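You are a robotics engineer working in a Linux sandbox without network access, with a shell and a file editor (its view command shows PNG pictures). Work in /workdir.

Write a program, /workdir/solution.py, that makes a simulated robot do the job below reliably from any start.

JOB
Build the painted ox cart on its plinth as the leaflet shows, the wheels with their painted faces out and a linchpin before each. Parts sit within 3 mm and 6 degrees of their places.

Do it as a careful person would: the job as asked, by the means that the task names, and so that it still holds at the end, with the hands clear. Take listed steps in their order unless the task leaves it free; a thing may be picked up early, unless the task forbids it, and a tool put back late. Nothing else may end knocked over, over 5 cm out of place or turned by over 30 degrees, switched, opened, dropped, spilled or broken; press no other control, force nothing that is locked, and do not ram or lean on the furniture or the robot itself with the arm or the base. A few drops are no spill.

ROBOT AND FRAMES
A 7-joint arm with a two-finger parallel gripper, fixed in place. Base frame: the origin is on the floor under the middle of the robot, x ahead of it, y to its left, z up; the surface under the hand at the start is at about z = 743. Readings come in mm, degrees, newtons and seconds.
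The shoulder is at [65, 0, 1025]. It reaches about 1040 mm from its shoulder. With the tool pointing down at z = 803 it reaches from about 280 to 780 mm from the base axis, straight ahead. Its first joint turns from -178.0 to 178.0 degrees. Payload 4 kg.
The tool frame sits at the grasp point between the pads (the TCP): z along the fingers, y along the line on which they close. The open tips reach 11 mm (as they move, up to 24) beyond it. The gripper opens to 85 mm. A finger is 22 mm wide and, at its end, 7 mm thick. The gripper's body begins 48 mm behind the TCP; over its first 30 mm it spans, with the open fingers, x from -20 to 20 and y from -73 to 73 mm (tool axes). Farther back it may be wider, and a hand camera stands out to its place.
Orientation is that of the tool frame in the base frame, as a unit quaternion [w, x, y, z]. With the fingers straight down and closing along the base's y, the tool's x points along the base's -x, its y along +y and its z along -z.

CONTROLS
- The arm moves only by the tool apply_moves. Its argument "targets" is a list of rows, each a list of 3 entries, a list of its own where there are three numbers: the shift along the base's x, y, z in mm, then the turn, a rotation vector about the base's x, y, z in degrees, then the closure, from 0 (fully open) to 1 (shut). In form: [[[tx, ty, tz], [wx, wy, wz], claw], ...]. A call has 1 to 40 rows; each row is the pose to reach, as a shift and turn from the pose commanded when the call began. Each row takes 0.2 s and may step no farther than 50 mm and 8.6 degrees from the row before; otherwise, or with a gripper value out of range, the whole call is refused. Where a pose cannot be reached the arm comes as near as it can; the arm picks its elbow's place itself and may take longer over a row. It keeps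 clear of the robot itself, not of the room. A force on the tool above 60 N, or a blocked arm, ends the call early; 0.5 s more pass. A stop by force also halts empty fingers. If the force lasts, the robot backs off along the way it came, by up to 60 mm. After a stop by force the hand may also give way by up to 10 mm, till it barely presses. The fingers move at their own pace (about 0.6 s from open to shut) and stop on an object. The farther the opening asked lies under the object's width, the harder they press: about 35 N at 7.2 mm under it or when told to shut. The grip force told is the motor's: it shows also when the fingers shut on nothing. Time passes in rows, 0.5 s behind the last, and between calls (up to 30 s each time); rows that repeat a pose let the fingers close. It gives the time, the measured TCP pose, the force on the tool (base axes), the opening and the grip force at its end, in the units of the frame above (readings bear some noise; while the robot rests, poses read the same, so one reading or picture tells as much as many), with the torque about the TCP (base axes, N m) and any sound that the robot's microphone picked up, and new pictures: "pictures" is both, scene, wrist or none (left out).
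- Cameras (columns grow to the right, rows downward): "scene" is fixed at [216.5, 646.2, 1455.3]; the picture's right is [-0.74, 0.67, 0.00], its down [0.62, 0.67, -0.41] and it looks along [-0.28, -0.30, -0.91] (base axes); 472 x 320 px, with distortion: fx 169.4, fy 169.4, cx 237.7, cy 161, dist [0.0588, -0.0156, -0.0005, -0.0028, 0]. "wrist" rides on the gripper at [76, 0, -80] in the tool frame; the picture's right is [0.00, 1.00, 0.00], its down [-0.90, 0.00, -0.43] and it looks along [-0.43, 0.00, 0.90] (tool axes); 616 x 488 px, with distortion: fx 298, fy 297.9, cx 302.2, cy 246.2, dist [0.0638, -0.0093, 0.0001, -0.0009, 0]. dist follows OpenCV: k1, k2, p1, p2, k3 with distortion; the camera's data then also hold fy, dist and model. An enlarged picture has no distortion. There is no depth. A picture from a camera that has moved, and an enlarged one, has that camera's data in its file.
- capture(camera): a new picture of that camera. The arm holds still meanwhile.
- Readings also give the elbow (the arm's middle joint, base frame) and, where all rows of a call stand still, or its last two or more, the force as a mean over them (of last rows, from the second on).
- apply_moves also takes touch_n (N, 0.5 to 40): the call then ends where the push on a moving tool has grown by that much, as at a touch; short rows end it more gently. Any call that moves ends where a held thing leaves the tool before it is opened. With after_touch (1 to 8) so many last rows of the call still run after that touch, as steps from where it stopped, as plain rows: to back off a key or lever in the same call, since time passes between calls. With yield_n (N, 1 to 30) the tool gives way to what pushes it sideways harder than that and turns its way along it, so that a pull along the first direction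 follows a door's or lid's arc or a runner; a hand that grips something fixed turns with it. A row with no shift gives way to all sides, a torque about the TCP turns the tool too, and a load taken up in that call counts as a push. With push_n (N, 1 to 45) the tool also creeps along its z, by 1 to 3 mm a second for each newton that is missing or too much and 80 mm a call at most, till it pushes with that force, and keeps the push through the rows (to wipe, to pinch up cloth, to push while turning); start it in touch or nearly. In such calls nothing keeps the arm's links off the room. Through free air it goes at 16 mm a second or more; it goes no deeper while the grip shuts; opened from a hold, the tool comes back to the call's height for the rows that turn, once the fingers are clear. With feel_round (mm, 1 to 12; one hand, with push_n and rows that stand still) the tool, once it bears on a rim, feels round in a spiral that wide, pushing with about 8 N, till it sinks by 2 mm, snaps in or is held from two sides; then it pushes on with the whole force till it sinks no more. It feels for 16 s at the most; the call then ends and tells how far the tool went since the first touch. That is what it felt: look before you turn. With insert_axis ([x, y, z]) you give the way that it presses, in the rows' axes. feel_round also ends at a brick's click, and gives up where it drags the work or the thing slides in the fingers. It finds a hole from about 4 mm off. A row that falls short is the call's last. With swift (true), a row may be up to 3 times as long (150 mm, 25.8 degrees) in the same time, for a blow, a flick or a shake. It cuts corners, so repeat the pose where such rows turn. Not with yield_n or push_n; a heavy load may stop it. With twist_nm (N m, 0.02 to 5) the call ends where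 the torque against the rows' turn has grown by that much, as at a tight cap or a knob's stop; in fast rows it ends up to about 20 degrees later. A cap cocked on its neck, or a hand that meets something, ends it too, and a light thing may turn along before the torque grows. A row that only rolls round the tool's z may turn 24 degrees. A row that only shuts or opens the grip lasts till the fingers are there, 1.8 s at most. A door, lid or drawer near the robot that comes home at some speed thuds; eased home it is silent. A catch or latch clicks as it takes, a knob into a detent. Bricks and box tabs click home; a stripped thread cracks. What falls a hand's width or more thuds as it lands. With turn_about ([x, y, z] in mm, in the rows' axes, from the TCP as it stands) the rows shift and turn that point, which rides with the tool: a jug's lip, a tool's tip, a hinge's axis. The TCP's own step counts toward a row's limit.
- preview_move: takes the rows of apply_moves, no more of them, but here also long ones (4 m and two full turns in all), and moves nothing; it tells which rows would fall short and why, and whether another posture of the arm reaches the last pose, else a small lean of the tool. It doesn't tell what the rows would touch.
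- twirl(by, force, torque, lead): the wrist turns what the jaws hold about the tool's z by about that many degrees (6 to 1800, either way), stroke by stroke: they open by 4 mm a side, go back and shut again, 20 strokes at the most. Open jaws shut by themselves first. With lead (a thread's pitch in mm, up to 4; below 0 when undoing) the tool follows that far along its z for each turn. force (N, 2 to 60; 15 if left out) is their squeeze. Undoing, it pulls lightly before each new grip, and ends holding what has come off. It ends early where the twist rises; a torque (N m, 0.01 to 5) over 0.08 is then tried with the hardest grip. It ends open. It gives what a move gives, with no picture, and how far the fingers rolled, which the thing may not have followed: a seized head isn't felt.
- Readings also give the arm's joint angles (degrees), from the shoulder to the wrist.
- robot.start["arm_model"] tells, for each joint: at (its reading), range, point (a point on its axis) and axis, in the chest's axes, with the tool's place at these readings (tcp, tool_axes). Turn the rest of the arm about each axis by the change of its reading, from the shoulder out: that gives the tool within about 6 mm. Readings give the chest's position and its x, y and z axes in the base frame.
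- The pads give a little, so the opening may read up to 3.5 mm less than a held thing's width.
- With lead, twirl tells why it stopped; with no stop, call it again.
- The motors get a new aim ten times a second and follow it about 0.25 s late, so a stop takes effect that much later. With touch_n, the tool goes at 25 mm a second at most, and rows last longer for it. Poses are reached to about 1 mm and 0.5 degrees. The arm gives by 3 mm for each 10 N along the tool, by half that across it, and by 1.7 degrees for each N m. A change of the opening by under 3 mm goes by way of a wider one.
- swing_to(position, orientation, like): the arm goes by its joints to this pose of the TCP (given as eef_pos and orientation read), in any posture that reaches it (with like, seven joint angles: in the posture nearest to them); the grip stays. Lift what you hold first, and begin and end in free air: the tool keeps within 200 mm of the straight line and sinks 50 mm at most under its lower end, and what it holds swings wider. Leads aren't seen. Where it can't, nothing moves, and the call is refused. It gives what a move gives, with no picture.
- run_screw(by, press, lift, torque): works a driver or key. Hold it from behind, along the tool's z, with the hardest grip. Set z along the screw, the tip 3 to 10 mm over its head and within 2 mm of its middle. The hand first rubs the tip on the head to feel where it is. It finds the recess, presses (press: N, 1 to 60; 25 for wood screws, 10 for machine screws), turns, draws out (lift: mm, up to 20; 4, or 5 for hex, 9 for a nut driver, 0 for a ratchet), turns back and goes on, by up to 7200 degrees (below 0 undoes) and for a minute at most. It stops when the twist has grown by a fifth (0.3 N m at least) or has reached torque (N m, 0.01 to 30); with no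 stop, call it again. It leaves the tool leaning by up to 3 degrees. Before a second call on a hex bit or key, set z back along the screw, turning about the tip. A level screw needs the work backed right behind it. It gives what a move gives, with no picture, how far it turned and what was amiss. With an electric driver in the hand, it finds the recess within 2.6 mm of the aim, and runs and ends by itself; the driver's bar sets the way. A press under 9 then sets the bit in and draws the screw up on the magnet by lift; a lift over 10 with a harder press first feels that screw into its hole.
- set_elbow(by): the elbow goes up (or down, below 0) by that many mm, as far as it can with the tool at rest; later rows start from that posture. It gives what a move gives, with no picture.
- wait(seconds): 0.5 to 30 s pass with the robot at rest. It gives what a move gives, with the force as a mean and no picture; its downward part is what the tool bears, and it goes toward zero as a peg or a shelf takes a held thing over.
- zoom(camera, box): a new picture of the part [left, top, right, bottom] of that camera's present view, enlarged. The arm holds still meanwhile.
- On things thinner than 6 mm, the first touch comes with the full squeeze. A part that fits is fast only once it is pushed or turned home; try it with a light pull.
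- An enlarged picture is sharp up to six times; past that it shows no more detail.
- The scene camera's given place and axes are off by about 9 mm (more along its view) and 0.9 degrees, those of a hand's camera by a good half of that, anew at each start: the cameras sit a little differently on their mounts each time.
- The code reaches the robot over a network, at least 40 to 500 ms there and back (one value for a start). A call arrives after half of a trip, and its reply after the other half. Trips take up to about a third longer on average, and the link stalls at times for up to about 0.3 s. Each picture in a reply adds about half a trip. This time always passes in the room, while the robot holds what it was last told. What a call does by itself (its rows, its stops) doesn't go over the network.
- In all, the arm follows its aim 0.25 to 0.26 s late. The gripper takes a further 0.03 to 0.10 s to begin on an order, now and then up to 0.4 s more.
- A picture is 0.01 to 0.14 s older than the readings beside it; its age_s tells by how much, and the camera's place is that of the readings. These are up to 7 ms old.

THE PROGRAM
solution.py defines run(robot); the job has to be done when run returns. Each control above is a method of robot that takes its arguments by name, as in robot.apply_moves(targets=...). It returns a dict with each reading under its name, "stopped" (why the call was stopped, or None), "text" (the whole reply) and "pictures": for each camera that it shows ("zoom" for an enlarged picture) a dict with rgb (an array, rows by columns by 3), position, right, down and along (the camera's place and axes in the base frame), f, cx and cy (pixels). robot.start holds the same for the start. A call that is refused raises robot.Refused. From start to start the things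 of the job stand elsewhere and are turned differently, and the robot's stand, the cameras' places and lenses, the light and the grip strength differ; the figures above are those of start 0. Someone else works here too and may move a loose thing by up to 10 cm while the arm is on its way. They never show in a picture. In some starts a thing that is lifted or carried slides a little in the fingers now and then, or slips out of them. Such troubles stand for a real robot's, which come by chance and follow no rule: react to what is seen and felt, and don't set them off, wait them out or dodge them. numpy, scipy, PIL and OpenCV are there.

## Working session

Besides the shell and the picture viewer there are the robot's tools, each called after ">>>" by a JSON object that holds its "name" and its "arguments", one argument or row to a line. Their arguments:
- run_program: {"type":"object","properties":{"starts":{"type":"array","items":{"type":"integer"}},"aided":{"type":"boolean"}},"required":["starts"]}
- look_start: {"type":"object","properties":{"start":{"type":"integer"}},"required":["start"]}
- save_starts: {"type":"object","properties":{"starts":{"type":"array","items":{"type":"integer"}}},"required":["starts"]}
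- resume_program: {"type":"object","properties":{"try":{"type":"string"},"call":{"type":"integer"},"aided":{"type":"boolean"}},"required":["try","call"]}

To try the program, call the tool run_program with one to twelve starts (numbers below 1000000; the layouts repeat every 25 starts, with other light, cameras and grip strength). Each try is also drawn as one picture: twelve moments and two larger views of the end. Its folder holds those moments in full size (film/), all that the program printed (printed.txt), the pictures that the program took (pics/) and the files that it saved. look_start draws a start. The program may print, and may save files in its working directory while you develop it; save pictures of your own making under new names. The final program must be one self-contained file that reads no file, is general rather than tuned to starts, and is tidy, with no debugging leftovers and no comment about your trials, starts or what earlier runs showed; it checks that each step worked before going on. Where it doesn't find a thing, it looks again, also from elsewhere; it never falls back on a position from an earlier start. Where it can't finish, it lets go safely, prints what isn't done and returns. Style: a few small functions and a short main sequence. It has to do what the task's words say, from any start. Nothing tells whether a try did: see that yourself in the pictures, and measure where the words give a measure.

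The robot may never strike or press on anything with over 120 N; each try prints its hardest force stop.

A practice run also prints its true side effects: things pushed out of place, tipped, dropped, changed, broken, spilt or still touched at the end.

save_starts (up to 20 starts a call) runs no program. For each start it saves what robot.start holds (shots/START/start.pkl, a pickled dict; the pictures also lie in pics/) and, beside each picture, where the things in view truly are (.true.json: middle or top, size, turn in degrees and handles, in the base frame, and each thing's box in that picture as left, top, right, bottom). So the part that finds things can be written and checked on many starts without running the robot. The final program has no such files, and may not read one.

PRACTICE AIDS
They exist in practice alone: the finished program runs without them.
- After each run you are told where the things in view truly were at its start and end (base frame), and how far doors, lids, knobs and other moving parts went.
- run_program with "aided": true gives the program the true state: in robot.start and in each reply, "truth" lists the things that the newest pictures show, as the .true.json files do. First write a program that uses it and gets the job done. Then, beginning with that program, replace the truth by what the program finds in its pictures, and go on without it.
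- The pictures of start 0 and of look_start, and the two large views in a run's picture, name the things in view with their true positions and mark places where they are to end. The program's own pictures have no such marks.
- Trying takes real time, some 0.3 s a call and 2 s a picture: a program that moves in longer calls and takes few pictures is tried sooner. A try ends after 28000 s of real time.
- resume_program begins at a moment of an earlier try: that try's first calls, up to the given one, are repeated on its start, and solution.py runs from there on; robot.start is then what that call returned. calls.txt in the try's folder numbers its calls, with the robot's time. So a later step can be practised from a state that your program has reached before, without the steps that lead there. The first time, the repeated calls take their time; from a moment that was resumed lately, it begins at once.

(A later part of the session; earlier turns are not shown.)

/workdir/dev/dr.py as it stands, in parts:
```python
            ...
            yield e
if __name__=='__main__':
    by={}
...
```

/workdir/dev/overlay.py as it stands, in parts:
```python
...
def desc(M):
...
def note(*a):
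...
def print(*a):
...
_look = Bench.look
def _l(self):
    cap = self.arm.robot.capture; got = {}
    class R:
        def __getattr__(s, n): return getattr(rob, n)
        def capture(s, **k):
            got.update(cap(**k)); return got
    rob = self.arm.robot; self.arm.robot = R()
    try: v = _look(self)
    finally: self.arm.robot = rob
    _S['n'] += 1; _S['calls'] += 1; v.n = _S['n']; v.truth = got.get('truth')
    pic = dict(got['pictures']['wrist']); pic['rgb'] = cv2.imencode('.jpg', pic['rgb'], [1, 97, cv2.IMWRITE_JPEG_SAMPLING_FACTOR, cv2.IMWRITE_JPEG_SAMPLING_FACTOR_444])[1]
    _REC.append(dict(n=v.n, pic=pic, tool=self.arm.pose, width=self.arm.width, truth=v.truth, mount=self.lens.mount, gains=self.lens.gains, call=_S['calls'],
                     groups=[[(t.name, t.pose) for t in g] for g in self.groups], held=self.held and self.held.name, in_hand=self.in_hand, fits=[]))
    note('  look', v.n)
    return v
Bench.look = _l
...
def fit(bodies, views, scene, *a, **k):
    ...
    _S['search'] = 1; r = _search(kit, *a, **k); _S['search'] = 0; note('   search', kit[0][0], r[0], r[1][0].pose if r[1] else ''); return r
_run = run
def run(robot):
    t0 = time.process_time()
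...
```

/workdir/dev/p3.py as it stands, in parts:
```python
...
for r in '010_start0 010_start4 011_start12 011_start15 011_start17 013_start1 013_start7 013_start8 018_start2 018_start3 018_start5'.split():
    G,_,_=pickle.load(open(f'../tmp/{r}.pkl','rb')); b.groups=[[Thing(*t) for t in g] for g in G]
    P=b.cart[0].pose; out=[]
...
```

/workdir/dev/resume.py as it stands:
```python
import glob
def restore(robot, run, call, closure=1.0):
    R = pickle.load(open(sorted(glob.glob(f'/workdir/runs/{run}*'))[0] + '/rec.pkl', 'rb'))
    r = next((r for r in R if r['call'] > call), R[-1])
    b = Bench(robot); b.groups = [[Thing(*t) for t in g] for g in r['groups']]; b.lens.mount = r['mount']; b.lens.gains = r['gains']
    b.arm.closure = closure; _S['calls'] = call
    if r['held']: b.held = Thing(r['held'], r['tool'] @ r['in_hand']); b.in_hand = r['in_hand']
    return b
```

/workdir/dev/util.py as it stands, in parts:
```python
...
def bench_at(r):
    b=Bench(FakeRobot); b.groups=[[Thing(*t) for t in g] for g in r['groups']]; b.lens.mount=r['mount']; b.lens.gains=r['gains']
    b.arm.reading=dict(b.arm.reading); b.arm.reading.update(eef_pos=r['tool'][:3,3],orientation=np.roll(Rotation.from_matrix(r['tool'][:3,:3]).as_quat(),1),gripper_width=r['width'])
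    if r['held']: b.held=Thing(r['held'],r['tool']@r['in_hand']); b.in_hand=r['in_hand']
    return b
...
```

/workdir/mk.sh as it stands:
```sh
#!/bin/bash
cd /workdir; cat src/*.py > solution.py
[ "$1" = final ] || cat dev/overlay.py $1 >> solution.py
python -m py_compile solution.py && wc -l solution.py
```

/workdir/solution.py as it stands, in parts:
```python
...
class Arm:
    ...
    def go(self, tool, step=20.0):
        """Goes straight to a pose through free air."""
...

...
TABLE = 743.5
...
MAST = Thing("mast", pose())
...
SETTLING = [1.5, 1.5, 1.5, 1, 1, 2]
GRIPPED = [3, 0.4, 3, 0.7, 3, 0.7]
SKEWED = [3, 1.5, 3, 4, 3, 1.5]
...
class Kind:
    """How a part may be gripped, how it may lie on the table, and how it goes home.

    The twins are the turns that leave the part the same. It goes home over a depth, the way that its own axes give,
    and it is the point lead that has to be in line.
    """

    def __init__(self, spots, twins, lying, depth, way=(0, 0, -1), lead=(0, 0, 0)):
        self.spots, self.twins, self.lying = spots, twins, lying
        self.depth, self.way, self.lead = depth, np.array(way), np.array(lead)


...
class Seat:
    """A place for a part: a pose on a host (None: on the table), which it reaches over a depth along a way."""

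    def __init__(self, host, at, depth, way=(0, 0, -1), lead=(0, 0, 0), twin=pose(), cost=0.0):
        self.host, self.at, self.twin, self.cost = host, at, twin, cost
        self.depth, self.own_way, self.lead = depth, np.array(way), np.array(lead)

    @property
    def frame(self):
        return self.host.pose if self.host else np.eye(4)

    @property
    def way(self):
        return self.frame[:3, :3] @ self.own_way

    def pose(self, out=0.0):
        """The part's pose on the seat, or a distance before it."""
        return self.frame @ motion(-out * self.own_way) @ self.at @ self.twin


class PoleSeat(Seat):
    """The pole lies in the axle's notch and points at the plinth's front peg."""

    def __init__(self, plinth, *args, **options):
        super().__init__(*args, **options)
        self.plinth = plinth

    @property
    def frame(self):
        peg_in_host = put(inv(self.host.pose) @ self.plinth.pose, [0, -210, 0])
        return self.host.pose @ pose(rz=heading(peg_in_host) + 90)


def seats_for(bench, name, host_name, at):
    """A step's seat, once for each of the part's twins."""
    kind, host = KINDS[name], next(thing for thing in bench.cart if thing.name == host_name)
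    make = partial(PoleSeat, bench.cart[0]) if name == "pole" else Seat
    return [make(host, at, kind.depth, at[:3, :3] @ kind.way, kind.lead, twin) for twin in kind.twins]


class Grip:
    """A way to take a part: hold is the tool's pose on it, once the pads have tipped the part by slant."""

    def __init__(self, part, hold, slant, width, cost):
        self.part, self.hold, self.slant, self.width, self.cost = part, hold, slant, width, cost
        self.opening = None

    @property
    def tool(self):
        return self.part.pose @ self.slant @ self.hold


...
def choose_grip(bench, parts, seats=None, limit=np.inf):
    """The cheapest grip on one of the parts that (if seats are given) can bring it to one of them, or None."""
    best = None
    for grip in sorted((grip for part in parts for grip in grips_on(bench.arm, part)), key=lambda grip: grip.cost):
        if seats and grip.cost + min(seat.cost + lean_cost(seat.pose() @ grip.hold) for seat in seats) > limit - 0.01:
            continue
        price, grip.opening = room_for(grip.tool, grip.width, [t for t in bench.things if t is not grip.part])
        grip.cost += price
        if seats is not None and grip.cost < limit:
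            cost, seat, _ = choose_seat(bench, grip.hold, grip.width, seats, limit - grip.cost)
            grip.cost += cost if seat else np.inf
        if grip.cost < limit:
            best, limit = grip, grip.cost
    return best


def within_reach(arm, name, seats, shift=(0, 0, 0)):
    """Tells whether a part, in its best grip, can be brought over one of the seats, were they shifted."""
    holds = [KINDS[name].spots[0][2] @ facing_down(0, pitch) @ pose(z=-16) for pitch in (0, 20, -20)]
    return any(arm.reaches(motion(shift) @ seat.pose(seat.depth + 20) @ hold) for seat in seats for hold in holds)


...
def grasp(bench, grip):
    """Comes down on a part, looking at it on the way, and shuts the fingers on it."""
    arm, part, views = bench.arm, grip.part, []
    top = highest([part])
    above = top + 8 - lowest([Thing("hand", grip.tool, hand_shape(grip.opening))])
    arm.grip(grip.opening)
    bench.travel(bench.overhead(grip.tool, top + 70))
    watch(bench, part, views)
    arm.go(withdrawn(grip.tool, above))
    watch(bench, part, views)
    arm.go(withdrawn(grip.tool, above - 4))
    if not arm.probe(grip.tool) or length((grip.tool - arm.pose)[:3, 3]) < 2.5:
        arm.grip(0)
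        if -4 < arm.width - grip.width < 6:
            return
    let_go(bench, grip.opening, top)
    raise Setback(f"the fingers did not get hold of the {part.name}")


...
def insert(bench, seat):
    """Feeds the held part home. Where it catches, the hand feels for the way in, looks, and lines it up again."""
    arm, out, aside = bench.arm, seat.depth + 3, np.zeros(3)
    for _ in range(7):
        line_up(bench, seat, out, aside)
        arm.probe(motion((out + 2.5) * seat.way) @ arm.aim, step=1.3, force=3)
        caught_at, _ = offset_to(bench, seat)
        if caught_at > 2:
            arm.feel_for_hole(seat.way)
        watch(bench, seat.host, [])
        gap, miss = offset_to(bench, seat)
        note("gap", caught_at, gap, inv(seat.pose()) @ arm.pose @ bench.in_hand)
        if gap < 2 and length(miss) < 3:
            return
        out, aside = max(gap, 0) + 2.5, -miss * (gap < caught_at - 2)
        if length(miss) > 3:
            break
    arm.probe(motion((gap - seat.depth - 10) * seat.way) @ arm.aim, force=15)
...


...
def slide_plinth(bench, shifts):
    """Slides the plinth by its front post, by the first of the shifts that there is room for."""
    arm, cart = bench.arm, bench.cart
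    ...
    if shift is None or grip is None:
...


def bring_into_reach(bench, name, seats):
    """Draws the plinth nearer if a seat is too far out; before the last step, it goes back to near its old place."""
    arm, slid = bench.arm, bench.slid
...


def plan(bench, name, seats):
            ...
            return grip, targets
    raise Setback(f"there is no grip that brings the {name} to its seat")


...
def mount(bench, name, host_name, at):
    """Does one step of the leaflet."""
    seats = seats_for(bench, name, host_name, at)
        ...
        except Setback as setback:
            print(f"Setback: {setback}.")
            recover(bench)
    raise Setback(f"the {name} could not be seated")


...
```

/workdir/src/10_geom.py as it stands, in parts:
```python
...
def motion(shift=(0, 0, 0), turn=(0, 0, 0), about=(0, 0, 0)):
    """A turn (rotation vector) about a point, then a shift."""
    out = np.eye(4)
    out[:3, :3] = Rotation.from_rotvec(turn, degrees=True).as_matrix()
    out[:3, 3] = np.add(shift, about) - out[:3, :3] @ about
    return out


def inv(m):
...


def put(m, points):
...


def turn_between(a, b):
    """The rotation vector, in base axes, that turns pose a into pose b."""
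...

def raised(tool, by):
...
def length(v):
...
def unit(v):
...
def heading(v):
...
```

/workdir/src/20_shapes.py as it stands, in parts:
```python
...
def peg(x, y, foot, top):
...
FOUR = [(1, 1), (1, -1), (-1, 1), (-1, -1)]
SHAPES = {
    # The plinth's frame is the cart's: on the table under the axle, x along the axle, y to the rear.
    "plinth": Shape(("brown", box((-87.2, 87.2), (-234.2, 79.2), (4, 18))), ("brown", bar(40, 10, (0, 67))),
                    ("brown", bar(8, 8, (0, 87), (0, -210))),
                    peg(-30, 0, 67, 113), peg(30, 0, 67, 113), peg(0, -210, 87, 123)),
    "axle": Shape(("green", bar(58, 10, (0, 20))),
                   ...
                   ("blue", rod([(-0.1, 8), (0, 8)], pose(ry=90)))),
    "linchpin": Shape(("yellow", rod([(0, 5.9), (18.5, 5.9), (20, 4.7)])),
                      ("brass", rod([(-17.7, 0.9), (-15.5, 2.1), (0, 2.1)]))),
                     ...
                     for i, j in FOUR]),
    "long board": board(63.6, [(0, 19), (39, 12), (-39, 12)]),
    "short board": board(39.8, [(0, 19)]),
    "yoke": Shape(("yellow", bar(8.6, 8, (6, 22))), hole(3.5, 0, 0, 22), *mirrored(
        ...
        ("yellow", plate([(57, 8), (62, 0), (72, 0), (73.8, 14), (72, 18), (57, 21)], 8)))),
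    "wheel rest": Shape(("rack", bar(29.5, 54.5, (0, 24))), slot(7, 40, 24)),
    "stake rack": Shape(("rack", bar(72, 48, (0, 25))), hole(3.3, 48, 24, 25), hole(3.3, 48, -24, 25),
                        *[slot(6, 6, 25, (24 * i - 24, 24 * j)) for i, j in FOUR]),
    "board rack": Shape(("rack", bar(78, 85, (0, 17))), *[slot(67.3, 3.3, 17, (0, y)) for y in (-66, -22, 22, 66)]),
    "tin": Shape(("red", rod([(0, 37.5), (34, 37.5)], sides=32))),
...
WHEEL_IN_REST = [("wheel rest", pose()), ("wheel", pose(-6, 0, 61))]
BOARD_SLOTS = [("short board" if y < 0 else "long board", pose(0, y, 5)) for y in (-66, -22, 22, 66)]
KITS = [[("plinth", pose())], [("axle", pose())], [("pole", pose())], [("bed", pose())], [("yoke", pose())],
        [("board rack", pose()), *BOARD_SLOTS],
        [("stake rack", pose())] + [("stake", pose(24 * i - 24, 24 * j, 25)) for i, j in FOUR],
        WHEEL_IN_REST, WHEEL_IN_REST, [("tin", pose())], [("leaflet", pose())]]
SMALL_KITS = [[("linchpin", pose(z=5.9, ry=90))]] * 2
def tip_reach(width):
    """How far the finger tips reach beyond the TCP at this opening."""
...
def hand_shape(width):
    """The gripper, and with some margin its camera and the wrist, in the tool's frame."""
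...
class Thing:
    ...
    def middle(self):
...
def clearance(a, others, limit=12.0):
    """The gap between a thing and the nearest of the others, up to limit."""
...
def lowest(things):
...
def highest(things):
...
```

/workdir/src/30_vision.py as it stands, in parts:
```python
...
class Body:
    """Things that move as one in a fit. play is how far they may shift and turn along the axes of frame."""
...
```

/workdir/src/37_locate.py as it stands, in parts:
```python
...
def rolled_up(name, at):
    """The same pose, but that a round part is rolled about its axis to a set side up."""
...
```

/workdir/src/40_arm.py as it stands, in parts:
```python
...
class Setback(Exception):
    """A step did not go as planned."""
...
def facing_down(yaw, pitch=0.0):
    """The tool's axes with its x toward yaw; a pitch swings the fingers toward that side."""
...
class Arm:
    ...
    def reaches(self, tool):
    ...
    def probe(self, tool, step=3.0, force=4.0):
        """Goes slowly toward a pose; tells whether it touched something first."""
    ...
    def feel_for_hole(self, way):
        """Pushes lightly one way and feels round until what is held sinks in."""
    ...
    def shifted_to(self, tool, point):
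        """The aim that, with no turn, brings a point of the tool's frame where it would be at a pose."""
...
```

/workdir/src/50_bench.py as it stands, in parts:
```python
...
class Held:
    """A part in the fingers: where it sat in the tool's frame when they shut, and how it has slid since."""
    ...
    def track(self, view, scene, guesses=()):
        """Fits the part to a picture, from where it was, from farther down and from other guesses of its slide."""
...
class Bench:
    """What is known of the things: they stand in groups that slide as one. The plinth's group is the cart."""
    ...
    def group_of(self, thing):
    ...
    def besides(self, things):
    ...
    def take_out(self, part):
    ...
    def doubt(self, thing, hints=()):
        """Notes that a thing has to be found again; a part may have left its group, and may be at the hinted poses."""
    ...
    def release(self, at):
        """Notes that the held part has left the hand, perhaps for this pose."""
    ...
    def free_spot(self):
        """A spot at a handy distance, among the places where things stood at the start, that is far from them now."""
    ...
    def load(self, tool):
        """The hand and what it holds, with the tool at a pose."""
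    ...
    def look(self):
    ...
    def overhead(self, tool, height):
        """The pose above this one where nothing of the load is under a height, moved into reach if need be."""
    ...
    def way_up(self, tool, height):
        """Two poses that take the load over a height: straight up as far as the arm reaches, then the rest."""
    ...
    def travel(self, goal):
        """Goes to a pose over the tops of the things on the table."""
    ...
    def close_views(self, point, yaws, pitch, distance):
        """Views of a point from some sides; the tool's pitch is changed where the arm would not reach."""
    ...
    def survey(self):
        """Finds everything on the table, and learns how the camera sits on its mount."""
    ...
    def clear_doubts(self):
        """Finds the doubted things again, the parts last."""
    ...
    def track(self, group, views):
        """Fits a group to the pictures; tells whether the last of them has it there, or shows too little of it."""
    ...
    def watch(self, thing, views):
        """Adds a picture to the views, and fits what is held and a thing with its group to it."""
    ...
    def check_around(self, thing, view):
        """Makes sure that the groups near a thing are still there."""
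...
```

```bash
cd /workdir && cat > src/60_plan.py <<'E'
# ---------------------------------------------------------------- grips and seats

class Kind:
    """How a part may be gripped, how it may lie on the table, and how it goes home.

    The twins are the turns that leave the part the same. It goes home over a depth, the way that its own axes give,
    and it is the point lead that has to be in line. From as near as near, it finds the rest of the way by itself.
    """

    def __init__(self, spots, twins, lying, depth, near, way=(0, 0, -1), lead=(0, 0, 0)):
        self.spots, self.twins, self.lying = spots, twins, lying
        self.depth, self.near, self.way, self.lead = depth, near, np.array(way), np.array(lead)


def turns(step, axis="rz"):
    return [pose(**{axis: angle}) for angle in range(0, 360, step)]


def across(width, frames, cost=0.0, sides=turns(180), room=1000):
    """Spots to grip, the better first: the pads close along each frame's y, on a width, with room under its z."""
    return [(width, cost + 0.4 * rank, frame @ side, room) for rank, frame in enumerate(frames) for side in sides]


def board_spots(*xs):
    return across(5, [pose(x, 0, 45) for x in xs]) + across(61, [pose(z=30.5, rx=90)], 4)


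UPRIGHT, ON_SIDE = pose(), pose(rx=90)
KINDS = {
    "plinth": Kind(across(16, [pose(0, -210, 80, rz=90)]), [], [], 0, 0),
    "axle": Kind(across(20, [pose(x, 0, 14) for x in (0, 25, -25)])
                 + across(49, [pose(x, 0, z, rz=90) for z in (28,) for x in (33.3, -33.3)], 4, room=8)
                 + across(13, [pose(x, 0, 10, rx=roll) for roll in (90, 60, 120) for x in (72, -72)], 8),
                 turns(180), [UPRIGHT, ON_SIDE, pose(rx=-90)], 46, 15),
    "pole": Kind(across(16, [pose(0, y, 7, rz=90 * np.sign(y)) for y in (55, 45, 20, -45, -20, -60)], 0, [pose()])
                 + across(14, [pose(0, y, 7, ry=90) @ pose(rz=90) for y in (0, 20, -20, -50)], 4),
                 [pose(), pose(z=14, ry=180)], [UPRIGHT, pose(ry=90)], 40, 7, lead=(0, 82.5, 7)),
    "bed": Kind(across(40, [pose(0, y, 29, rz=90) for y in (0, 25, -25)], room=13), turns(180), [UPRIGHT], 12, 5),
    "wheel": Kind(across(12, [pose(6, rx=roll) @ pose(z=49, rz=90) for roll in (0, 30, -30)])
                  + across(26, [pose(17, ry=90)], 4, turns(30), room=5),
                  turns(15, "rx"), [pose(ry=-90)], 38, 2, way=(-1, 0, 0)),
    "linchpin": Kind(across(12, [pose(z=z) for z in (12, 9, 15)]) + across(38, [pose(z=1, rx=90)], 30),
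                     turns(20), [pose(ry=90)], 18, 6, lead=(0, 0, -16)),
    "stake": Kind(across(18, [pose(z=z) for z in (43, 30)], 0, turns(90)), turns(90), [ON_SIDE], 14, 6,
                  lead=(0, 0, -14)),
    "long board": Kind(board_spots(0, 20, -20, 40, -40), turns(180), [ON_SIDE], 60, 25),
    "short board": Kind(board_spots(0, 12, -12), turns(180), [ON_SIDE], 60, 25),
    "yoke": Kind(across(16, [pose(z=15)]) + across(14, [pose(x, 0, 16.8, rx=90) for x in (35, -35)], 4),
                 turns(180), [UPRIGHT, ON_SIDE], 22, 4),
}

# The leaflet's steps: a part, the part that it sits on, and its seat there.
STEPS = [("axle", "plinth", pose(z=66.8)), ("pole", "axle", pose(0, -82.5, 20)), ("bed", "plinth", pose(z=100.8)),
         *[("wheel", "axle", side @ pose(58.5, 0, 9.7)) for side in turns(180)],
         *[("linchpin", "axle", side @ pose(84, 0, 16.5)) for side in turns(180)],
         *[("stake", "bed", pose(45 * i, 69 * j, 16)) for i, j in FOUR],
         *[("long board", "bed", side @ pose(45, 0, 16, rz=90)) for side in turns(180)],
         *[("short board", "bed", side @ pose(0, 69, 16)) for side in turns(180)],
         ("yoke", "plinth", pose(0, -210, 94.8))]
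PARTS = {name for name, _, _ in STEPS}


class Seat:
    """A place for a part: a pose on a host (None: on the table), which it reaches over a depth along a way."""

    def __init__(self, host, at, depth, near, way=(0, 0, -1), lead=(0, 0, 0), twin=pose(), cost=0.0):
        self.host, self.at, self.twin, self.cost = host, at, twin, cost
        self.depth, self.near, self.own_way, self.lead = depth, near, np.array(way), np.array(lead)

    @property
    def frame(self):
        return self.host.pose if self.host else np.eye(4)

    @property
    def way(self):
        return self.frame[:3, :3] @ self.own_way

    def pose(self, out=0.0):
        """The part's pose on the seat, or a distance before it."""
        at = self.at @ self.twin
        at[:3, 3] -= out * self.own_way
        return self.frame @ at

    def offset(self, at):
        """How far a part at a pose still has to go, and the shift that would bring it in line."""
        miss = put(self.pose(), self.lead) - put(at, self.lead)
        return miss @ self.way, miss - (miss @ self.way) * self.way

    def holds(self, part, out=0.0, tolerance=3.5):
        """Tells whether a part is on the seat, or a distance before it, as any of its twins."""
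        wanted = Thing(part.name, self.pose(out))
        misfit = cKDTree(put(wanted.pose, part.shape.points)).query(put(part.pose, part.shape.sparse))[0].max()
        return length(wanted.middle - part.middle) < tolerance and misfit < tolerance + 2


class PoleSeat(Seat):
    """The pole lies in the axle's notch and points at the plinth's front peg."""

    def __init__(self, plinth, *args, **options):
        super().__init__(*args, **options)
        self.plinth = plinth

    @property
    def frame(self):
        peg_in_host = put(inv(self.host.pose) @ self.plinth.pose, [0, -210, 0])
        return self.host.pose @ pose(rz=heading(peg_in_host) + 90)


def seats_for(bench, name, host_name, at):
    """A step's seat, once for each of the part's twins."""
    kind, host = KINDS[name], next(thing for thing in bench.cart if thing.name == host_name)
    make = partial(PoleSeat, bench.cart[0]) if name == "pole" else Seat
    return [make(host, at, kind.depth, kind.near, at[:3, :3] @ kind.way, kind.lead, twin) for twin in kind.twins]


class Grip:
    """A way to take a part: hold is the tool's pose on it, once the pads have tipped the part by slant.

    The hand comes with the opening and by the way of door, and takes the part off by the shift lift.
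    """

    def __init__(self, part, hold, slant, width, cost):
        self.part, self.hold, self.slant, self.width, self.cost = part, hold, slant, width, cost
        self.opening = self.door = self.lift = None

    @property
    def tool(self):
        return self.part.pose @ self.slant @ self.hold


def lean_of(tool):
    return np.degrees(np.arccos(np.clip(-tool[2, 2], -1, 1)))


def lean_cost(tool):
    return (lean_of(tool) / 25) ** 2 if lean_of(tool) < 97 else np.inf


def strain(arm, tool):
    """What a stretched arm and a far turn of the first joint cost at a pose."""
    joints = arm.joints(tool)
    return (max(35 - joints[3], 0) / 12) ** 2 + (max(joints[0] - 92, 0) / 6) ** 2


def doors(tool):
    """The shifts by which the hand may leave a pose before it rises, with their prices: upward, or backward."""
    upward = [(0, 25 * unit([0, 0, 1] - tool[2, 1] * tool[:3, 1]))] if abs(tool[2, 1]) < 0.6 else []
    return upward + [(by / 50, -by * tool[:3, 2]) for by in (30, 70, 130) if lean_of(tool) > 10]


def way_out(at, door):
    """Some poses on the way from a pose through a door and up."""
    return [motion(door * share + [0, 0, up]) @ at for share, up in ((0.5, 0), (1, 0), (1, 35), (1, 80), (1, 140))]


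def room_at(tools, opening, part, things):
    """The least gap, up to 5, between the hand at these poses and the things; 0 if it touches the part or the table."""
    room = 5
    for tool in tools:
        hand = Thing("hand", tool, hand_shape(opening))
        room = clearance(hand, [MAST, *things], room)
        if room < 1.2 or lowest([hand]) < TABLE or clearance(hand, [part], 0.5) < 0.5:
            return 0
    return room


def room_for(tool, width, part, things):
    """What it costs that the hand is cramped round a part, with the best opening and door for it."""
    best = (np.inf, 0, None)
    for gap, price in ((8, 0), (5, 0.3), (3, 1.5)):
        opening = min(width + 2 * gap, 85)
        at_part = room_at([tool], opening, part, things) if price < best[0] else 0
        for toll, door in doors(tool):
            if at_part and price + toll + (5 - at_part) ** 2 / 4 < best[0]:
                if room := min(at_part, room_at(way_out(tool, door), opening, part, things)):
                    best = min(best, (price + toll + (5 - room) ** 2 / 4, opening, door), key=lambda one: one[0])
    return best


def lift_for(grip, things):
    """The price and the shift that take a gripped part off without running it into something."""
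    part = Thing(grip.part.name, grip.part.pose @ grip.slant)
    least = clearance(part, things, 2) - 1.5
    lifts = [(toll, door + [0, 0, 3]) for toll, door in doors(grip.tool)]
    lifts.insert(abs(grip.tool[2, 1]) < 0.6, (0, np.array([0, 0, 28.0])))
    free = (lift for lift in lifts
            if all(clearance(Thing(part.name, at), things, 2) > least for at in way_out(part.pose, lift[1])))
    return next(free, (10, lifts[0][1]))


# Where a spot may lie on the pads, the better first: its distance from their middle line and from their tips.
BITES = np.array(sorted(itertools.product(range(-8, 9), np.arange(2.25, 8.1, 0.25)),
                        key=lambda at: -min(11 - abs(at[0]), at[1]) - (at[1] - abs(at[0])) / 100))


def pads_on(width, floors):
    """The tool's pose in a spot's frame, and how deep the pads bite, such that the finger tips clear the floors.

    Each floor is given as its normal and the spot's height over it.
    """
    fits = np.ones(len(BITES), bool)
    for (x, y, z), height in floors:
        fits &= height + BITES @ [x, z] - 11 * abs(x) - (width / 2 + 9) * abs(y) > 1.6
    aside, bite = BITES[fits.argmax()]
    return pose_at(aside, 0, bite - tip_reach(width)), min(11 - abs(aside), bite) * fits.any()


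def grips_on(part, tilt):
    """The grips on a part as it lies, in which it is tipped by tilt as the pads close."""
    floor = lowest([part])
    for width, cost, frame, room in KINDS[part.name].spots:
        placed = part.pose @ frame
        pivot = np.r_[placed[:2, 3], floor if width < 6 else placed[2, 3]]
        tip = motion(turn=tilt * unit(np.cross([0, 0, 1], placed[:3, 1])), about=pivot)
        for pitch in range(-180, 180, 10):
            pitched = facing_down(0, pitch)
            spot = tip @ placed @ pitched
            if lean_of(spot) < 72:
                back, bite = pads_on(width, [(spot[2, :3], spot[2, 3] - floor), (pitched[2, :3], room)])
                if bite:
                    yield Grip(part, frame @ pitched @ back, inv(part.pose) @ tip @ part.pose, width,
                               cost + lean_cost(spot) + (tilt / 3) ** 2 + max(4.5 - bite, 0) ** 2 / 4)


def choose_seat(bench, name, hold, width, seats, limit=np.inf):
    """The cheapest of the seats for a part held so: its cost, the seat (or None), and the hand's opening and door."""
    arm, options, best = bench.arm, [], (limit, None, 0, None)
    for seat in seats:
        home = seat.pose() @ hold
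        cost = seat.cost + lean_cost(home)
        if cost < limit and arm.reaches(home) and arm.reaches(seat.pose(seat.depth + 12) @ hold):
            options.append((cost + strain(arm, home), seat, home))
    for cost, seat, home in sorted(options, key=lambda option: option[0]):
        if cost < best[0]:
            price, opening, door = room_for(home, width, Thing(name, seat.pose()), bench.things)
            if cost + price < best[0] and arm.reaches(motion(door) @ home):
                best = (cost + price, seat, opening, door)
    return best


def grip_cost(bench, grip, seats, limit):
    """The whole cost of a grip, with that of the best seat for it if seats are given; inf if it is over the limit."""
    arm, others, cost = bench.arm, bench.besides([grip.part]), grip.cost
    onward = min(seat.cost + lean_cost(seat.pose() @ grip.hold) for seat in seats) if seats else 0
    if cost + onward > limit - 0.01 or not arm.reaches(grip.tool) or not arm.reaches(raised(grip.tool, 25)):
        return np.inf
    price, grip.opening, grip.door = room_for(grip.tool, grip.width, grip.part, others)
    cost += price + strain(arm, grip.tool)
    if cost + onward >= limit:
        return np.inf
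    price, grip.lift = lift_for(grip, others)
    if not seats:
        return cost + price
    onward, seat, *_ = choose_seat(bench, grip.part.name, grip.hold, grip.width, seats, limit - cost - price)
    return cost + price + onward if seat else np.inf


def choose_grip(bench, parts, seats=(), limit=np.inf):
    """The cheapest grip on one of the parts that (if seats are given) can bring it to one of them, or None."""
    best = None
    for tilt in sorted(range(-20, 21, 4), key=abs):
        if (tilt / 3) ** 2 < limit:
            for grip in sorted((grip for part in parts for grip in grips_on(part, tilt)), key=lambda grip: grip.cost):
                if grip.cost < limit and (cost := grip_cost(bench, grip, seats, limit)) < limit:
                    best, limit, grip.cost = grip, cost, cost
    return best


def within_reach(arm, name, seats, shift=(0, 0, 0)):
    """Tells whether a part, in its best grip, can be brought over one of the seats, were they shifted."""
    holds = [KINDS[name].spots[0][2] @ facing_down(0, pitch) @ pose(z=-16) for pitch in (0, 20, -20)]
    return any(arm.reaches(motion(shift) @ seat.pose(seat.depth + 20) @ hold) for seat in seats for hold in holds)


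def standing(name, turn):
    """The pose of a part that is turned so and stands with its middle over the origin."""
    thing = Thing(name, turn)
    return motion(-np.r_[thing.middle[:2], lowest([thing])]) @ turn


def rests_for(bench, name):
    """Free places to set a part down and take a new grip, the better first: in its rack, or on the table."""
    on_end = [at @ standing(name, pose(ry=90)) for _, at in BOARD_SLOTS] if "board" in name else []
    slots = {"board rack": [at for other, at in BOARD_SLOTS if "board" in name] + on_end,
             "stake rack": [at for other, at in STAKE_SOCKETS if other == name],
             "wheel rest": [WHEEL_IN_REST[1][1]] * (name == "wheel")}
    sides = {"board rack": lambda at: [at, at @ pose(rz=180), pose(y=2 * at[1, 3], rz=180) @ at]}
    rests = [Seat(rack, motion(turn=[0, 0, turn], about=Thing(name, at).middle) @ at, 18, 6)
             for rack in bench.things for at in slots.get(rack.name, ()) for turn in (0, 180)]
    spot = bench.free_spot()
    rests += [Seat(None, motion(spot) @ turn @ standing(name, lying), 0, 20)
              for lying in KINDS[name].lying for turn in turns(45)]
    others = [thing for thing in bench.things if thing.name != name or thing in bench.cart
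              or length(thing.middle[:2] - spot[:2]) > 40]
    return [rest for rest in rests if clearance(Thing(name, rest.pose(rest.depth + 8)), others) > 5]


def detours_for(bench, name, seats):
    """The rests, once for each of the part's twins, each with the cost of going on from there to one of the seats."""
    detours = []
    for rank, rest in enumerate(rests_for(bench, name)):
        grip = choose_grip(bench, [Thing(name, rest.pose())], seats, 24)
        cost = 5 + (grip.cost if grip else 40 + rank / 4)
        detours += [Seat(rest.host, rest.at, rest.depth, rest.near, twin=twin, cost=cost) for twin in KINDS[name].twins]
    return detours


E
python - <<'E'
p='/workdir/src/60_plan.py'; s=open(p).read()
s=s.replace('''    sides = {"board rack": lambda at: [at, at @ pose(rz=180), pose(y=2 * at[1, 3], rz=180) @ at]}
''','').replace("pose_at(aside, 0, bite - tip_reach(width))","moved_by([aside, 0, bite - tip_reach(width)])").replace("for z in (28,) for x in (33.3, -33.3)","for x in (33.3, -33.3)").replace("pose(x, 0, z, rz=90) for x in (33.3","pose(x, 0, 28, rz=90) for x in (33.3")
s=s.replace("moved_by(","motion(")
open(p,'w').write(s)
p='/workdir/src/10_geom.py'; s=open(p).read()
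s=s.replace('''    out[:3, :3] = Rotation.from_rotvec(turn, degrees=True).as_matrix()
''','''    out[:3, :3] = cv2.Rodrigues(np.radians(turn))[0]
''')
open(p,'w').write(s)
p='/workdir/src/20_shapes.py'; s=open(p).read()
s=s.replace('''KITS = [[("plinth"''','''STAKE_SOCKETS = [("stake", pose(24 * i - 24, 24 * j, 25)) for i, j in FOUR]
KITS = [[("plinth"''').replace('''        [("board rack", pose()), *BOARD_SLOTS],
        [("stake rack", pose())] + [("stake", pose(24 * i - 24, 24 * j, 25)) for i, j in FOUR],
''','''        [("board rack", pose()), *BOARD_SLOTS], [("stake rack", pose()), *STAKE_SOCKETS],
''')
open(p,'w').write(s)
E
cat > src/70_build.py <<'E'
# ---------------------------------------------------------------- building

def let_go(bench, opening, door, top):
    """Opens the fingers, slides them off through a door and rises over a height."""
    arm = bench.arm
    arm.grip(opening)
    arm.probe(motion(door) @ arm.aim, 4, 8)
    arm.go(*bench.way_up(arm.aim, top + 30))


def grasp(bench, grip):
    """Comes down on a part, looking at it on the way, and shuts the fingers on it."""
    arm, part, views = bench.arm, grip.part, []
    top = highest([part])
    arm.grip(grip.opening)
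    bench.travel(bench.overhead(motion(grip.door) @ grip.tool, bench.ceiling))
    bench.watch(part, views)
    bench.check_around(part, views[-1])
    for height in (top + 8, None):
        before = motion(grip.door) @ grip.tool
        if height:
            arm.go(bench.way_up(before, height)[0])
            bench.watch(part, views)
    before = motion(grip.door) @ grip.tool
    arm.go(raised(before, max(arm.aim[2, 3] - before[2, 3] - 3, 0)))
    if not (arm.probe(before) or arm.probe(grip.tool)) or length((grip.tool - arm.pose)[:3, 3]) < 2.5:
        arm.grip(0)
        if -4 < arm.width - grip.width < 6:
            return
    bench.doubt(part if part.name in PARTS else bench.group_of(part)[0])
    let_go(bench, grip.opening, grip.door, top)
    raise Setback(f"the fingers did not get hold of the {part.name}")


def fetch(bench, grip, seat):
    """Takes a part in the fingers and, unless it hangs on its way to the seat already, lifts it."""
    arm, part = bench.arm, grip.part
    grasp(bench, grip)
    anchor, untipped = inv(grip.hold), inv(arm.pose) @ part.pose
    anchor = motion((put(inv(arm.pose) @ grip.tool, [0, 0, 0])) * [1, 0, 1]) @ anchor
    tip = turn_between(anchor, untipped)
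    bench.take_out(part)
    bench.held = Held(part, anchor, grip.width, SKEWED if length(tip) > 2 else GRIPPED)
    if not is_hung(part, seat):
        arm.go(motion(grip.lift) @ arm.aim, step=4)
        if length(tip) > 2:
            arm.go(*bench.way_up(arm.aim, TABLE + 50))
            bench.held.track(bench.look(), bench.things, [np.r_[0, 0, 0, tip * share] for share in (0.5, 1)])


def is_hung(part, seat):
    """Tells whether a part that goes home sideways has begun to do so."""
    gap, _ = seat.offset(part.pose)
    return abs(seat.way[2]) < 0.5 and gap < seat.depth and seat.holds(part, gap, 12)


def line_up(bench, seat, out, aside=(0, 0, 0)):
    """Brings the held part to a distance before its seat; backs off a little if it touches something on the way."""
    arm, in_hand = bench.arm, bench.held.at
    tool = motion(aside) @ seat.pose(out) @ inv(in_hand)
    if length(turn_between(arm.pose, tool)) < 0.6:
        tool = arm.shifted_to(tool, put(in_hand, seat.lead))
    if arm.probe(tool, force=5):
        arm.go(motion(-3 * seat.way) @ arm.aim)


def insert(bench, seat):
    """Feeds the held part home. Where it catches, the hand feels for the way in, looks, and lines it up again."""
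    arm, held, aside = bench.arm, bench.held, np.zeros(3)

    def offset():
        return seat.offset(arm.pose @ held.at)

    for _ in range(7):
        line_up(bench, seat, min(max(offset()[0], 0) + 2.5, seat.depth + 3), aside)
        arm.probe(motion((offset()[0] + 2.5) * seat.way) @ arm.aim, step=1.3, force=3)
        caught_at, _ = offset()
        if caught_at > seat.near:
            bench.watch(seat.host, [])
            caught_at, _ = offset()
        if caught_at > seat.near:
            arm.feel_for_hole(seat.way)
            bench.watch(seat.host, [])
        gap, miss = offset()
        note("gap", caught_at, gap, inv(seat.pose()) @ arm.pose @ held.at, held.slid)
        if gap < seat.near and length(miss) < 4:
            return
        aside = -miss * (gap < caught_at - 2 and length(miss) < 3)
    arm.probe(motion((offset()[0] - seat.depth - 15) * seat.way) @ arm.aim, force=15)
    raise Setback(f"the {held.part.name} does not go home")


def carry(bench, seat):
    """Brings the held part before a seat, looking at both on the way."""
    arm, held, views = bench.arm, bench.held, []
    top = highest(bench.group_of(seat.host)) if seat.host else TABLE + 30
    near = seat.pose(seat.depth + 12) @ inv(held.at)
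    aside = near[:3, 1] * [1, 1, 0] * np.sign(near[:3, 1] @ (arm.shoulder - near[:3, 3])) * 70
    bench.travel(bench.overhead(motion(aside) @ near, top + 25))
    bench.watch(seat.host, views)
    arm.go(*bench.way_up(seat.pose(seat.depth + 12) @ inv(held.at), top + 20)[::-1])
    for out in (12, 5):
        line_up(bench, seat, seat.depth + out)
        bench.watch(seat.host, views)


def confirm(bench, part, seat):
    """Clears the doubt about a part that was just let go if the pictures show it there; if need be, from more sides."""
    views = [bench.look()]
    for yaws, least in (((), 0.7), ((50, -50), 0.5)):
        views += bench.close_views(part.middle, yaws, 0, 230)
        if seat.host:
            bench.track(bench.group_of(seat.host), views[-1:])
        part.pose = seat.pose()
        quality = fit([Body([part], SETTLING)], views, bench.things, (4, 2, 1))
        note("confirm", quality, inv(seat.pose()) @ part.pose)
        if quality > least and seat.holds(part, tolerance=3.5 if yaws else 2.5):
            part.pose = rolled_up(part.name, part.pose)
            del bench.doubted[part]
            return


def deliver(bench, targets):
    """Takes the held part to the best of the targets, sets it there and lets go."""
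    arm, held = bench.arm, bench.held
    _, seat, opening, door = choose_seat(bench, held.part.name, inv(held.at), held.width, targets)
    if not seat:
        raise Setback(f"there is no place to set the {held.part.name} down")
    held.hints.append(seat.pose())
    if not is_hung(Thing(held.part.name, arm.pose @ held.at), seat):
        carry(bench, seat)
    insert(bench, seat)
    bench.release(seat.pose())
    let_go(bench, opening, door, highest([held.part]))
    confirm(bench, held.part, seat)


def slide_plinth(bench, shifts):
    """Slides the plinth by its front post, by the first of the shifts that there is room for."""
    arm, cart = bench.arm, bench.cart
    others = [MAST, *bench.besides(cart)]
    free = (shift for shift in shifts
            if all(clearance(Thing(thing.name, motion(shift * share) @ thing.pose), others) > 3
                   for thing in cart for share in (0.3, 0.65, 1)))
    shift, grip = next(free, None), choose_grip(bench, cart[:1])
    if shift is None or grip is None:
        return
    grasp(bench, grip)
    arm.go(motion(shift) @ arm.aim, step=4)
    for thing in cart:
        thing.pose = motion(shift) @ thing.pose
    bench.drawn += shift
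    let_go(bench, grip.opening, grip.door, highest(cart))
    bench.watch(cart[0], [])


def bring_into_reach(bench, name, seats):
    """Draws the plinth nearer if a seat is too far out; before the last step, it goes back to near its old place."""
    arm, drawn = bench.arm, bench.drawn
    if name == STEPS[-1][0] and length(drawn) > 35:
        slide_plinth(bench, [-drawn * share for share in (1, 1 - 30 / length(drawn))])
    if not within_reach(arm, name, seats):
        inward = unit((arm.shoulder - seats[0].pose()[:3, 3]) * [1, 1, 0])
        shifts = (put(pose(rz=turn), size * inward) for size in range(10, 200, 10) for turn in (0, 20, -20, 40, -40))
        slide_plinth(bench, (shift for shift in shifts if within_reach(arm, name, seats, shift - 6 * inward)))


def loose(bench, name):
    return [thing for thing in bench.besides(bench.cart) if thing.name == name]


def plan(bench, name, seats):
    """A grip on a loose part of this name and where it may be taken: to the seats, or to a rest for a better grip."""
    parts, targets = loose(bench, name), seats
    parts = [part for part in parts if len(bench.group_of(part)) == 1 and part in bench.handled] or parts
    if not (grip := choose_grip(bench, parts, targets, 10.5)):
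        targets = seats + detours_for(bench, name, seats)
        grip = choose_grip(bench, parts, targets)
    if not grip:
        raise Setback(f"there is no grip that brings the {name} to its seat")
    note("plan", name, grip.cost, grip.tool, "lean", lean_of(grip.tool), grip.width, grip.opening, grip.slant, len(targets) - len(seats))
    return grip, targets


def adopt(bench, name, seat):
    """Counts a loose part to the cart if it was seen on the seat; tells whether there was one."""
    for part in loose(bench, name):
        if seat.holds(part):
            bench.take_out(part)
            bench.cart.append(part)
            part.pose = seat.frame @ seat.at
            return True
    return False


def mount(bench, name, host_name, at):
    """Does one step of the leaflet."""
    seats, targets = seats_for(bench, name, host_name, at), []
    for _ in range(12):
        try:
            bench.clear_doubts()
            if adopt(bench, name, seats[0]):
                return
            if not bench.held:
                bring_into_reach(bench, name, seats)
                grip, targets = plan(bench, name, seats)
                fetch(bench, grip, seats[0])
            deliver(bench, targets)
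        except Setback as setback:
            print(f"Setback: {setback}.")
            if bench.held and (isinstance(setback, Slip) or bench.arm.width < 1.2):
                fallen = Thing(name, bench.arm.pose @ bench.held.at)
                note("DROPPED", name, fallen.pose)
                bench.release(raised(fallen.pose, bench.table - lowest([fallen])))
    raise Setback(f"the {name} could not be seated")


def run(robot):
    bench = Bench(robot)
    bench.survey()
    for step in STEPS:
        mount(bench, *step)


E
python - <<'E'
p='/workdir/src/70_build.py'; s=open(p).read()
s=s.replace('''    for height in (top + 8, None):
        before = motion(grip.door) @ grip.tool
        if height:
            arm.go(bench.way_up(before, height)[0])
            bench.watch(part, views)
''','''    arm.go(*bench.way_up(motion(grip.door) @ grip.tool, top + 8)[::-1])
    bench.watch(part, views)
''')
s=s.replace('''    parts = [part for part in parts if len(bench.group_of(part)) == 1 and part in bench.handled] or parts
''','')
open(p,'w').write(s)
p='/workdir/dev/overlay.py'; s=open(p).read()
s=s.replace('''held=self.held and self.held.name, in_hand=self.in_hand, fits=[]))''','''held=self.held and self.held.part.name, in_hand=self.held and self.held.at, anchor=self.held and self.held.anchor, fits=[], doubted=[t.name for t in self.doubted]))''')
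s=s.replace('''    note('  look', v.n)
''','''    note('  look', v.n, list(got) if v.n == 1 else '')
''')
s=s.replace('''    try: v = _look(self)
    finally: self.arm.robot = rob
    _S['n'] += 1; _S['calls'] += 1;''','''    try: v = _look(self)
    finally: self.arm.robot = rob; _S['calls'] += 1
    _S['n'] += 1;''')
s=s.replace('''_run = run
''','''TN = {'yoke': 'ox yoke', 'stake': 'grooved stake', 'long board': 'long cart board', 'short board': 'short cart board', 'wheel': 'cart wheel', 'axle': 'cart axle', 'pole': 'cart pole', 'linchpin': 'linchpin', 'bed': 'cart bed'}
def terr(v, thing):
    t = getattr(v, 'truth', None)
    if not t: return ''
    c = [x for x in (t['things'] if isinstance(t, dict) else t) if x['name'] == TN.get(thing.name)]
    if not c: return 'T?'
    x = min(c, key=lambda x: length(thing.middle - x['centre'])); return 'Terr %s tilt %d' % ((thing.middle - x['centre']).round(1), x['tilt'])
_locate = locate
def locate(name, views, *a):
    _S['search'] = 1; t0 = time.process_time(); r = _locate(name, views, *a); _S['search'] = 0
    _REC[views[-1].n - 1]['fits'].append(([(name, r[1])], r[0]))
    note('locate', name, [v.n for v in views], r[0], r[1], terr(views[-1], Thing(name, r[1])), 't%.0f' % (time.process_time() - t0)); return r
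_track = Held.track
def _t(self, view, *a):
    _S['search'] = 1; _track(self, view, *a); _S['search'] = 0
    _REC[view.n - 1]['fits'].append(([(self.part.name, view.riders[1].pose)], 1))
    note('  held', view.n, self.part.name, self.slid.round(1), terr(view, view.riders[1]))
Held.track = _t
_run = run
''')
a=s.index('    if r[\'held\']: b.held = Thing')
s=s[:a]+'''    if r['held']: b.held = Held(Thing(r['held'], r['tool'] @ r['in_hand']), r['anchor'], round(r['width']), GRIPPED)
    b.area = ConvexHull(np.vstack([put(P, SHAPES[n].corners)[:, :2] for g in next(x for x in R if len(x['groups']) > 8)['groups'] for n, P in g])).equations
    return b
''' if False else s
open(p,'w').write(s)
p='/workdir/dev/resume.py'; s=open(p).read()
a=s.index('    if r[\'held\']: b.held = Thing')
s=s[:a]+'''    if r['held']: b.held = Held(Thing(r['held'], r['tool'] @ r['in_hand']), r['anchor'], round(r['width']), GRIPPED)
    b.area = ConvexHull(np.vstack([put(P, SHAPES[n].corners)[:, :2] for g in next(x for x in R if len(x['groups']) > 8)['groups'] for n, P in g])).equations
    return b
'''
open(p,'w').write(s)
p='/workdir/dev/util.py'; s=open(p).read()
s=s.replace("if r['held']: b.held=Thing(r['held'],r['tool']@r['in_hand']); b.in_hand=r['in_hand']","if r['held']: b.held=Held(Thing(r['held'],r['tool']@r['in_hand']),r.get('anchor',r['in_hand']),round(r['width']),GRIPPED); b.held.at=r['in_hand']")
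open(p,'w').write(s)
E
cat > dev/p1.py <<'E'
from util import *
import util
util.note=lambda *a:None
RUNS=[os.path.basename(f)[:-4] for f in sorted(glob.glob('../tmp/0*.pkl'))]
def mk(r):
    G,_,_=pickle.load(open(f'../tmp/{r}.pkl','rb')); b=Bench(FakeRobot); b.groups=[[Thing(*t) for t in g] for g in G]
    for g in b.groups:
        m=motion([0,0,TABLE-lowest(g)])
        for t in g: t.pose=m@t.pose
        if g[0].name=='wheel rest': g[0].pose=g[0].pose@pose(3)
    b.area=ConvexHull(np.vstack([put(t.pose,t.shape.corners)[:,:2] for t in b.things])).equations
    return b
def fake_draw(b):
    util.grasp=lambda b,g:None; b.arm.go=lambda *a,**k:None; util.let_go=lambda *a:None; b.watch=lambda *a:None
def do(b,name,hn,at,thr=4,out=print):
    seats=seats_for(b,name,hn,at); fake_draw(b); ok=False
    for k in range(4):
        t0=time.time(); p0=b.cart[0].pose
        try: bring_into_reach(b,name,seats); g,T=plan(b,name,seats)
        except Setback: out('  ',name,'NONE %.1f'%(time.time()-t0)); part=loose(b,name)[0]; break
        part=g.part; tool=g.tool; b.take_out(part); c,seat,op,door=choose_seat(b,name,g.hold,g.width,T)
        mv=length((b.cart[0].pose-p0)[:3,3])
        if g.cost>thr or time.time()-t0>4 or mv or seat not in seats: out('  ',name,'%.1f'%g.cost,'lean %d %d'%(lean_of(tool),lean_of(seat.pose()@g.hold)),'w',g.width,g.opening,op,'door',g.door.round(),door.round(),'tilt %d'%length(turn_between(np.eye(4),g.slant)),'t%.0f'%(time.time()-t0),'DRAW %d'%mv if mv else '','' if seat in seats else 'DETOUR '+(seat.host.name if seat.host else 'table')+desc(seat.at)[22:])
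        if seat in seats: ok=True; break
        part.pose=rolled_up(name,seat.pose()); b.groups.append([part])
    b.take_out(part); part.pose=seats[0].frame@at; b.cart.append(part); return ok
if __name__=='__main__':
  for r in sys.argv[1:] or RUNS:
    b=mk(r); print(r)
    for st in STEPS: do(b,*st)
E
./mk.sh && cd dev && time python p1.py 2>&1 | cut -c1-170
```

```text
1785 solution.py
010_start0
Traceback (most recent call last):
  File "/workdir/dev/p1.py", line 30, in <module>
    for st in STEPS: do(b,*st)
                     ~~^^^^^^^
  File "/workdir/dev/p1.py", line 19, in do
    try: bring_into_reach(b,name,seats); g,T=plan(b,name,seats)
                                             ~~~~^^^^^^^^^^^^^^
  File "/workdir/src/70_build.py", line 172, in plan
    if not (grip := choose_grip(bench, parts, targets, 10.5)):
                    ~~~~~~~~~~~^^^^^^^^^^^^^^^^^^^^^^^^^^^^^
  File "/workdir/src/60_plan.py", line 264, in choose_grip
    if grip.cost < limit and (cost := grip_cost(bench, grip, seats, limit)) < limit:
                                      ~~~~~~~~~^^^^^^^^^^^^^^^^^^^^^^^^^^^
  File "/workdir/src/60_plan.py", line 251, in grip_cost
    price, grip.lift = lift_for(grip, others)
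                       ~~~~~~~~^^^^^^^^^^^^^^
  File "/workdir/src/60_plan.py", line 185, in lift_for
    lifts.insert(abs(grip.tool[2, 1]) < 0.6, (0, np.array([0, 0, 28.0])))
    ~~~~~~~~~~~~^^^^^^^^^^^^^^^^^^^^^^^^^^^^^^^^^^^^^^^^^^^^^^^^^^^^^^^^^
TypeError: 'numpy.bool' object cannot be interpreted as an integerTraceback (most recent call last):
  File "<stdin>", line 44, in <module>
ValueError: substring not found

real	0m1.078s
user	0m0.952s
sys	0m0.108s
```

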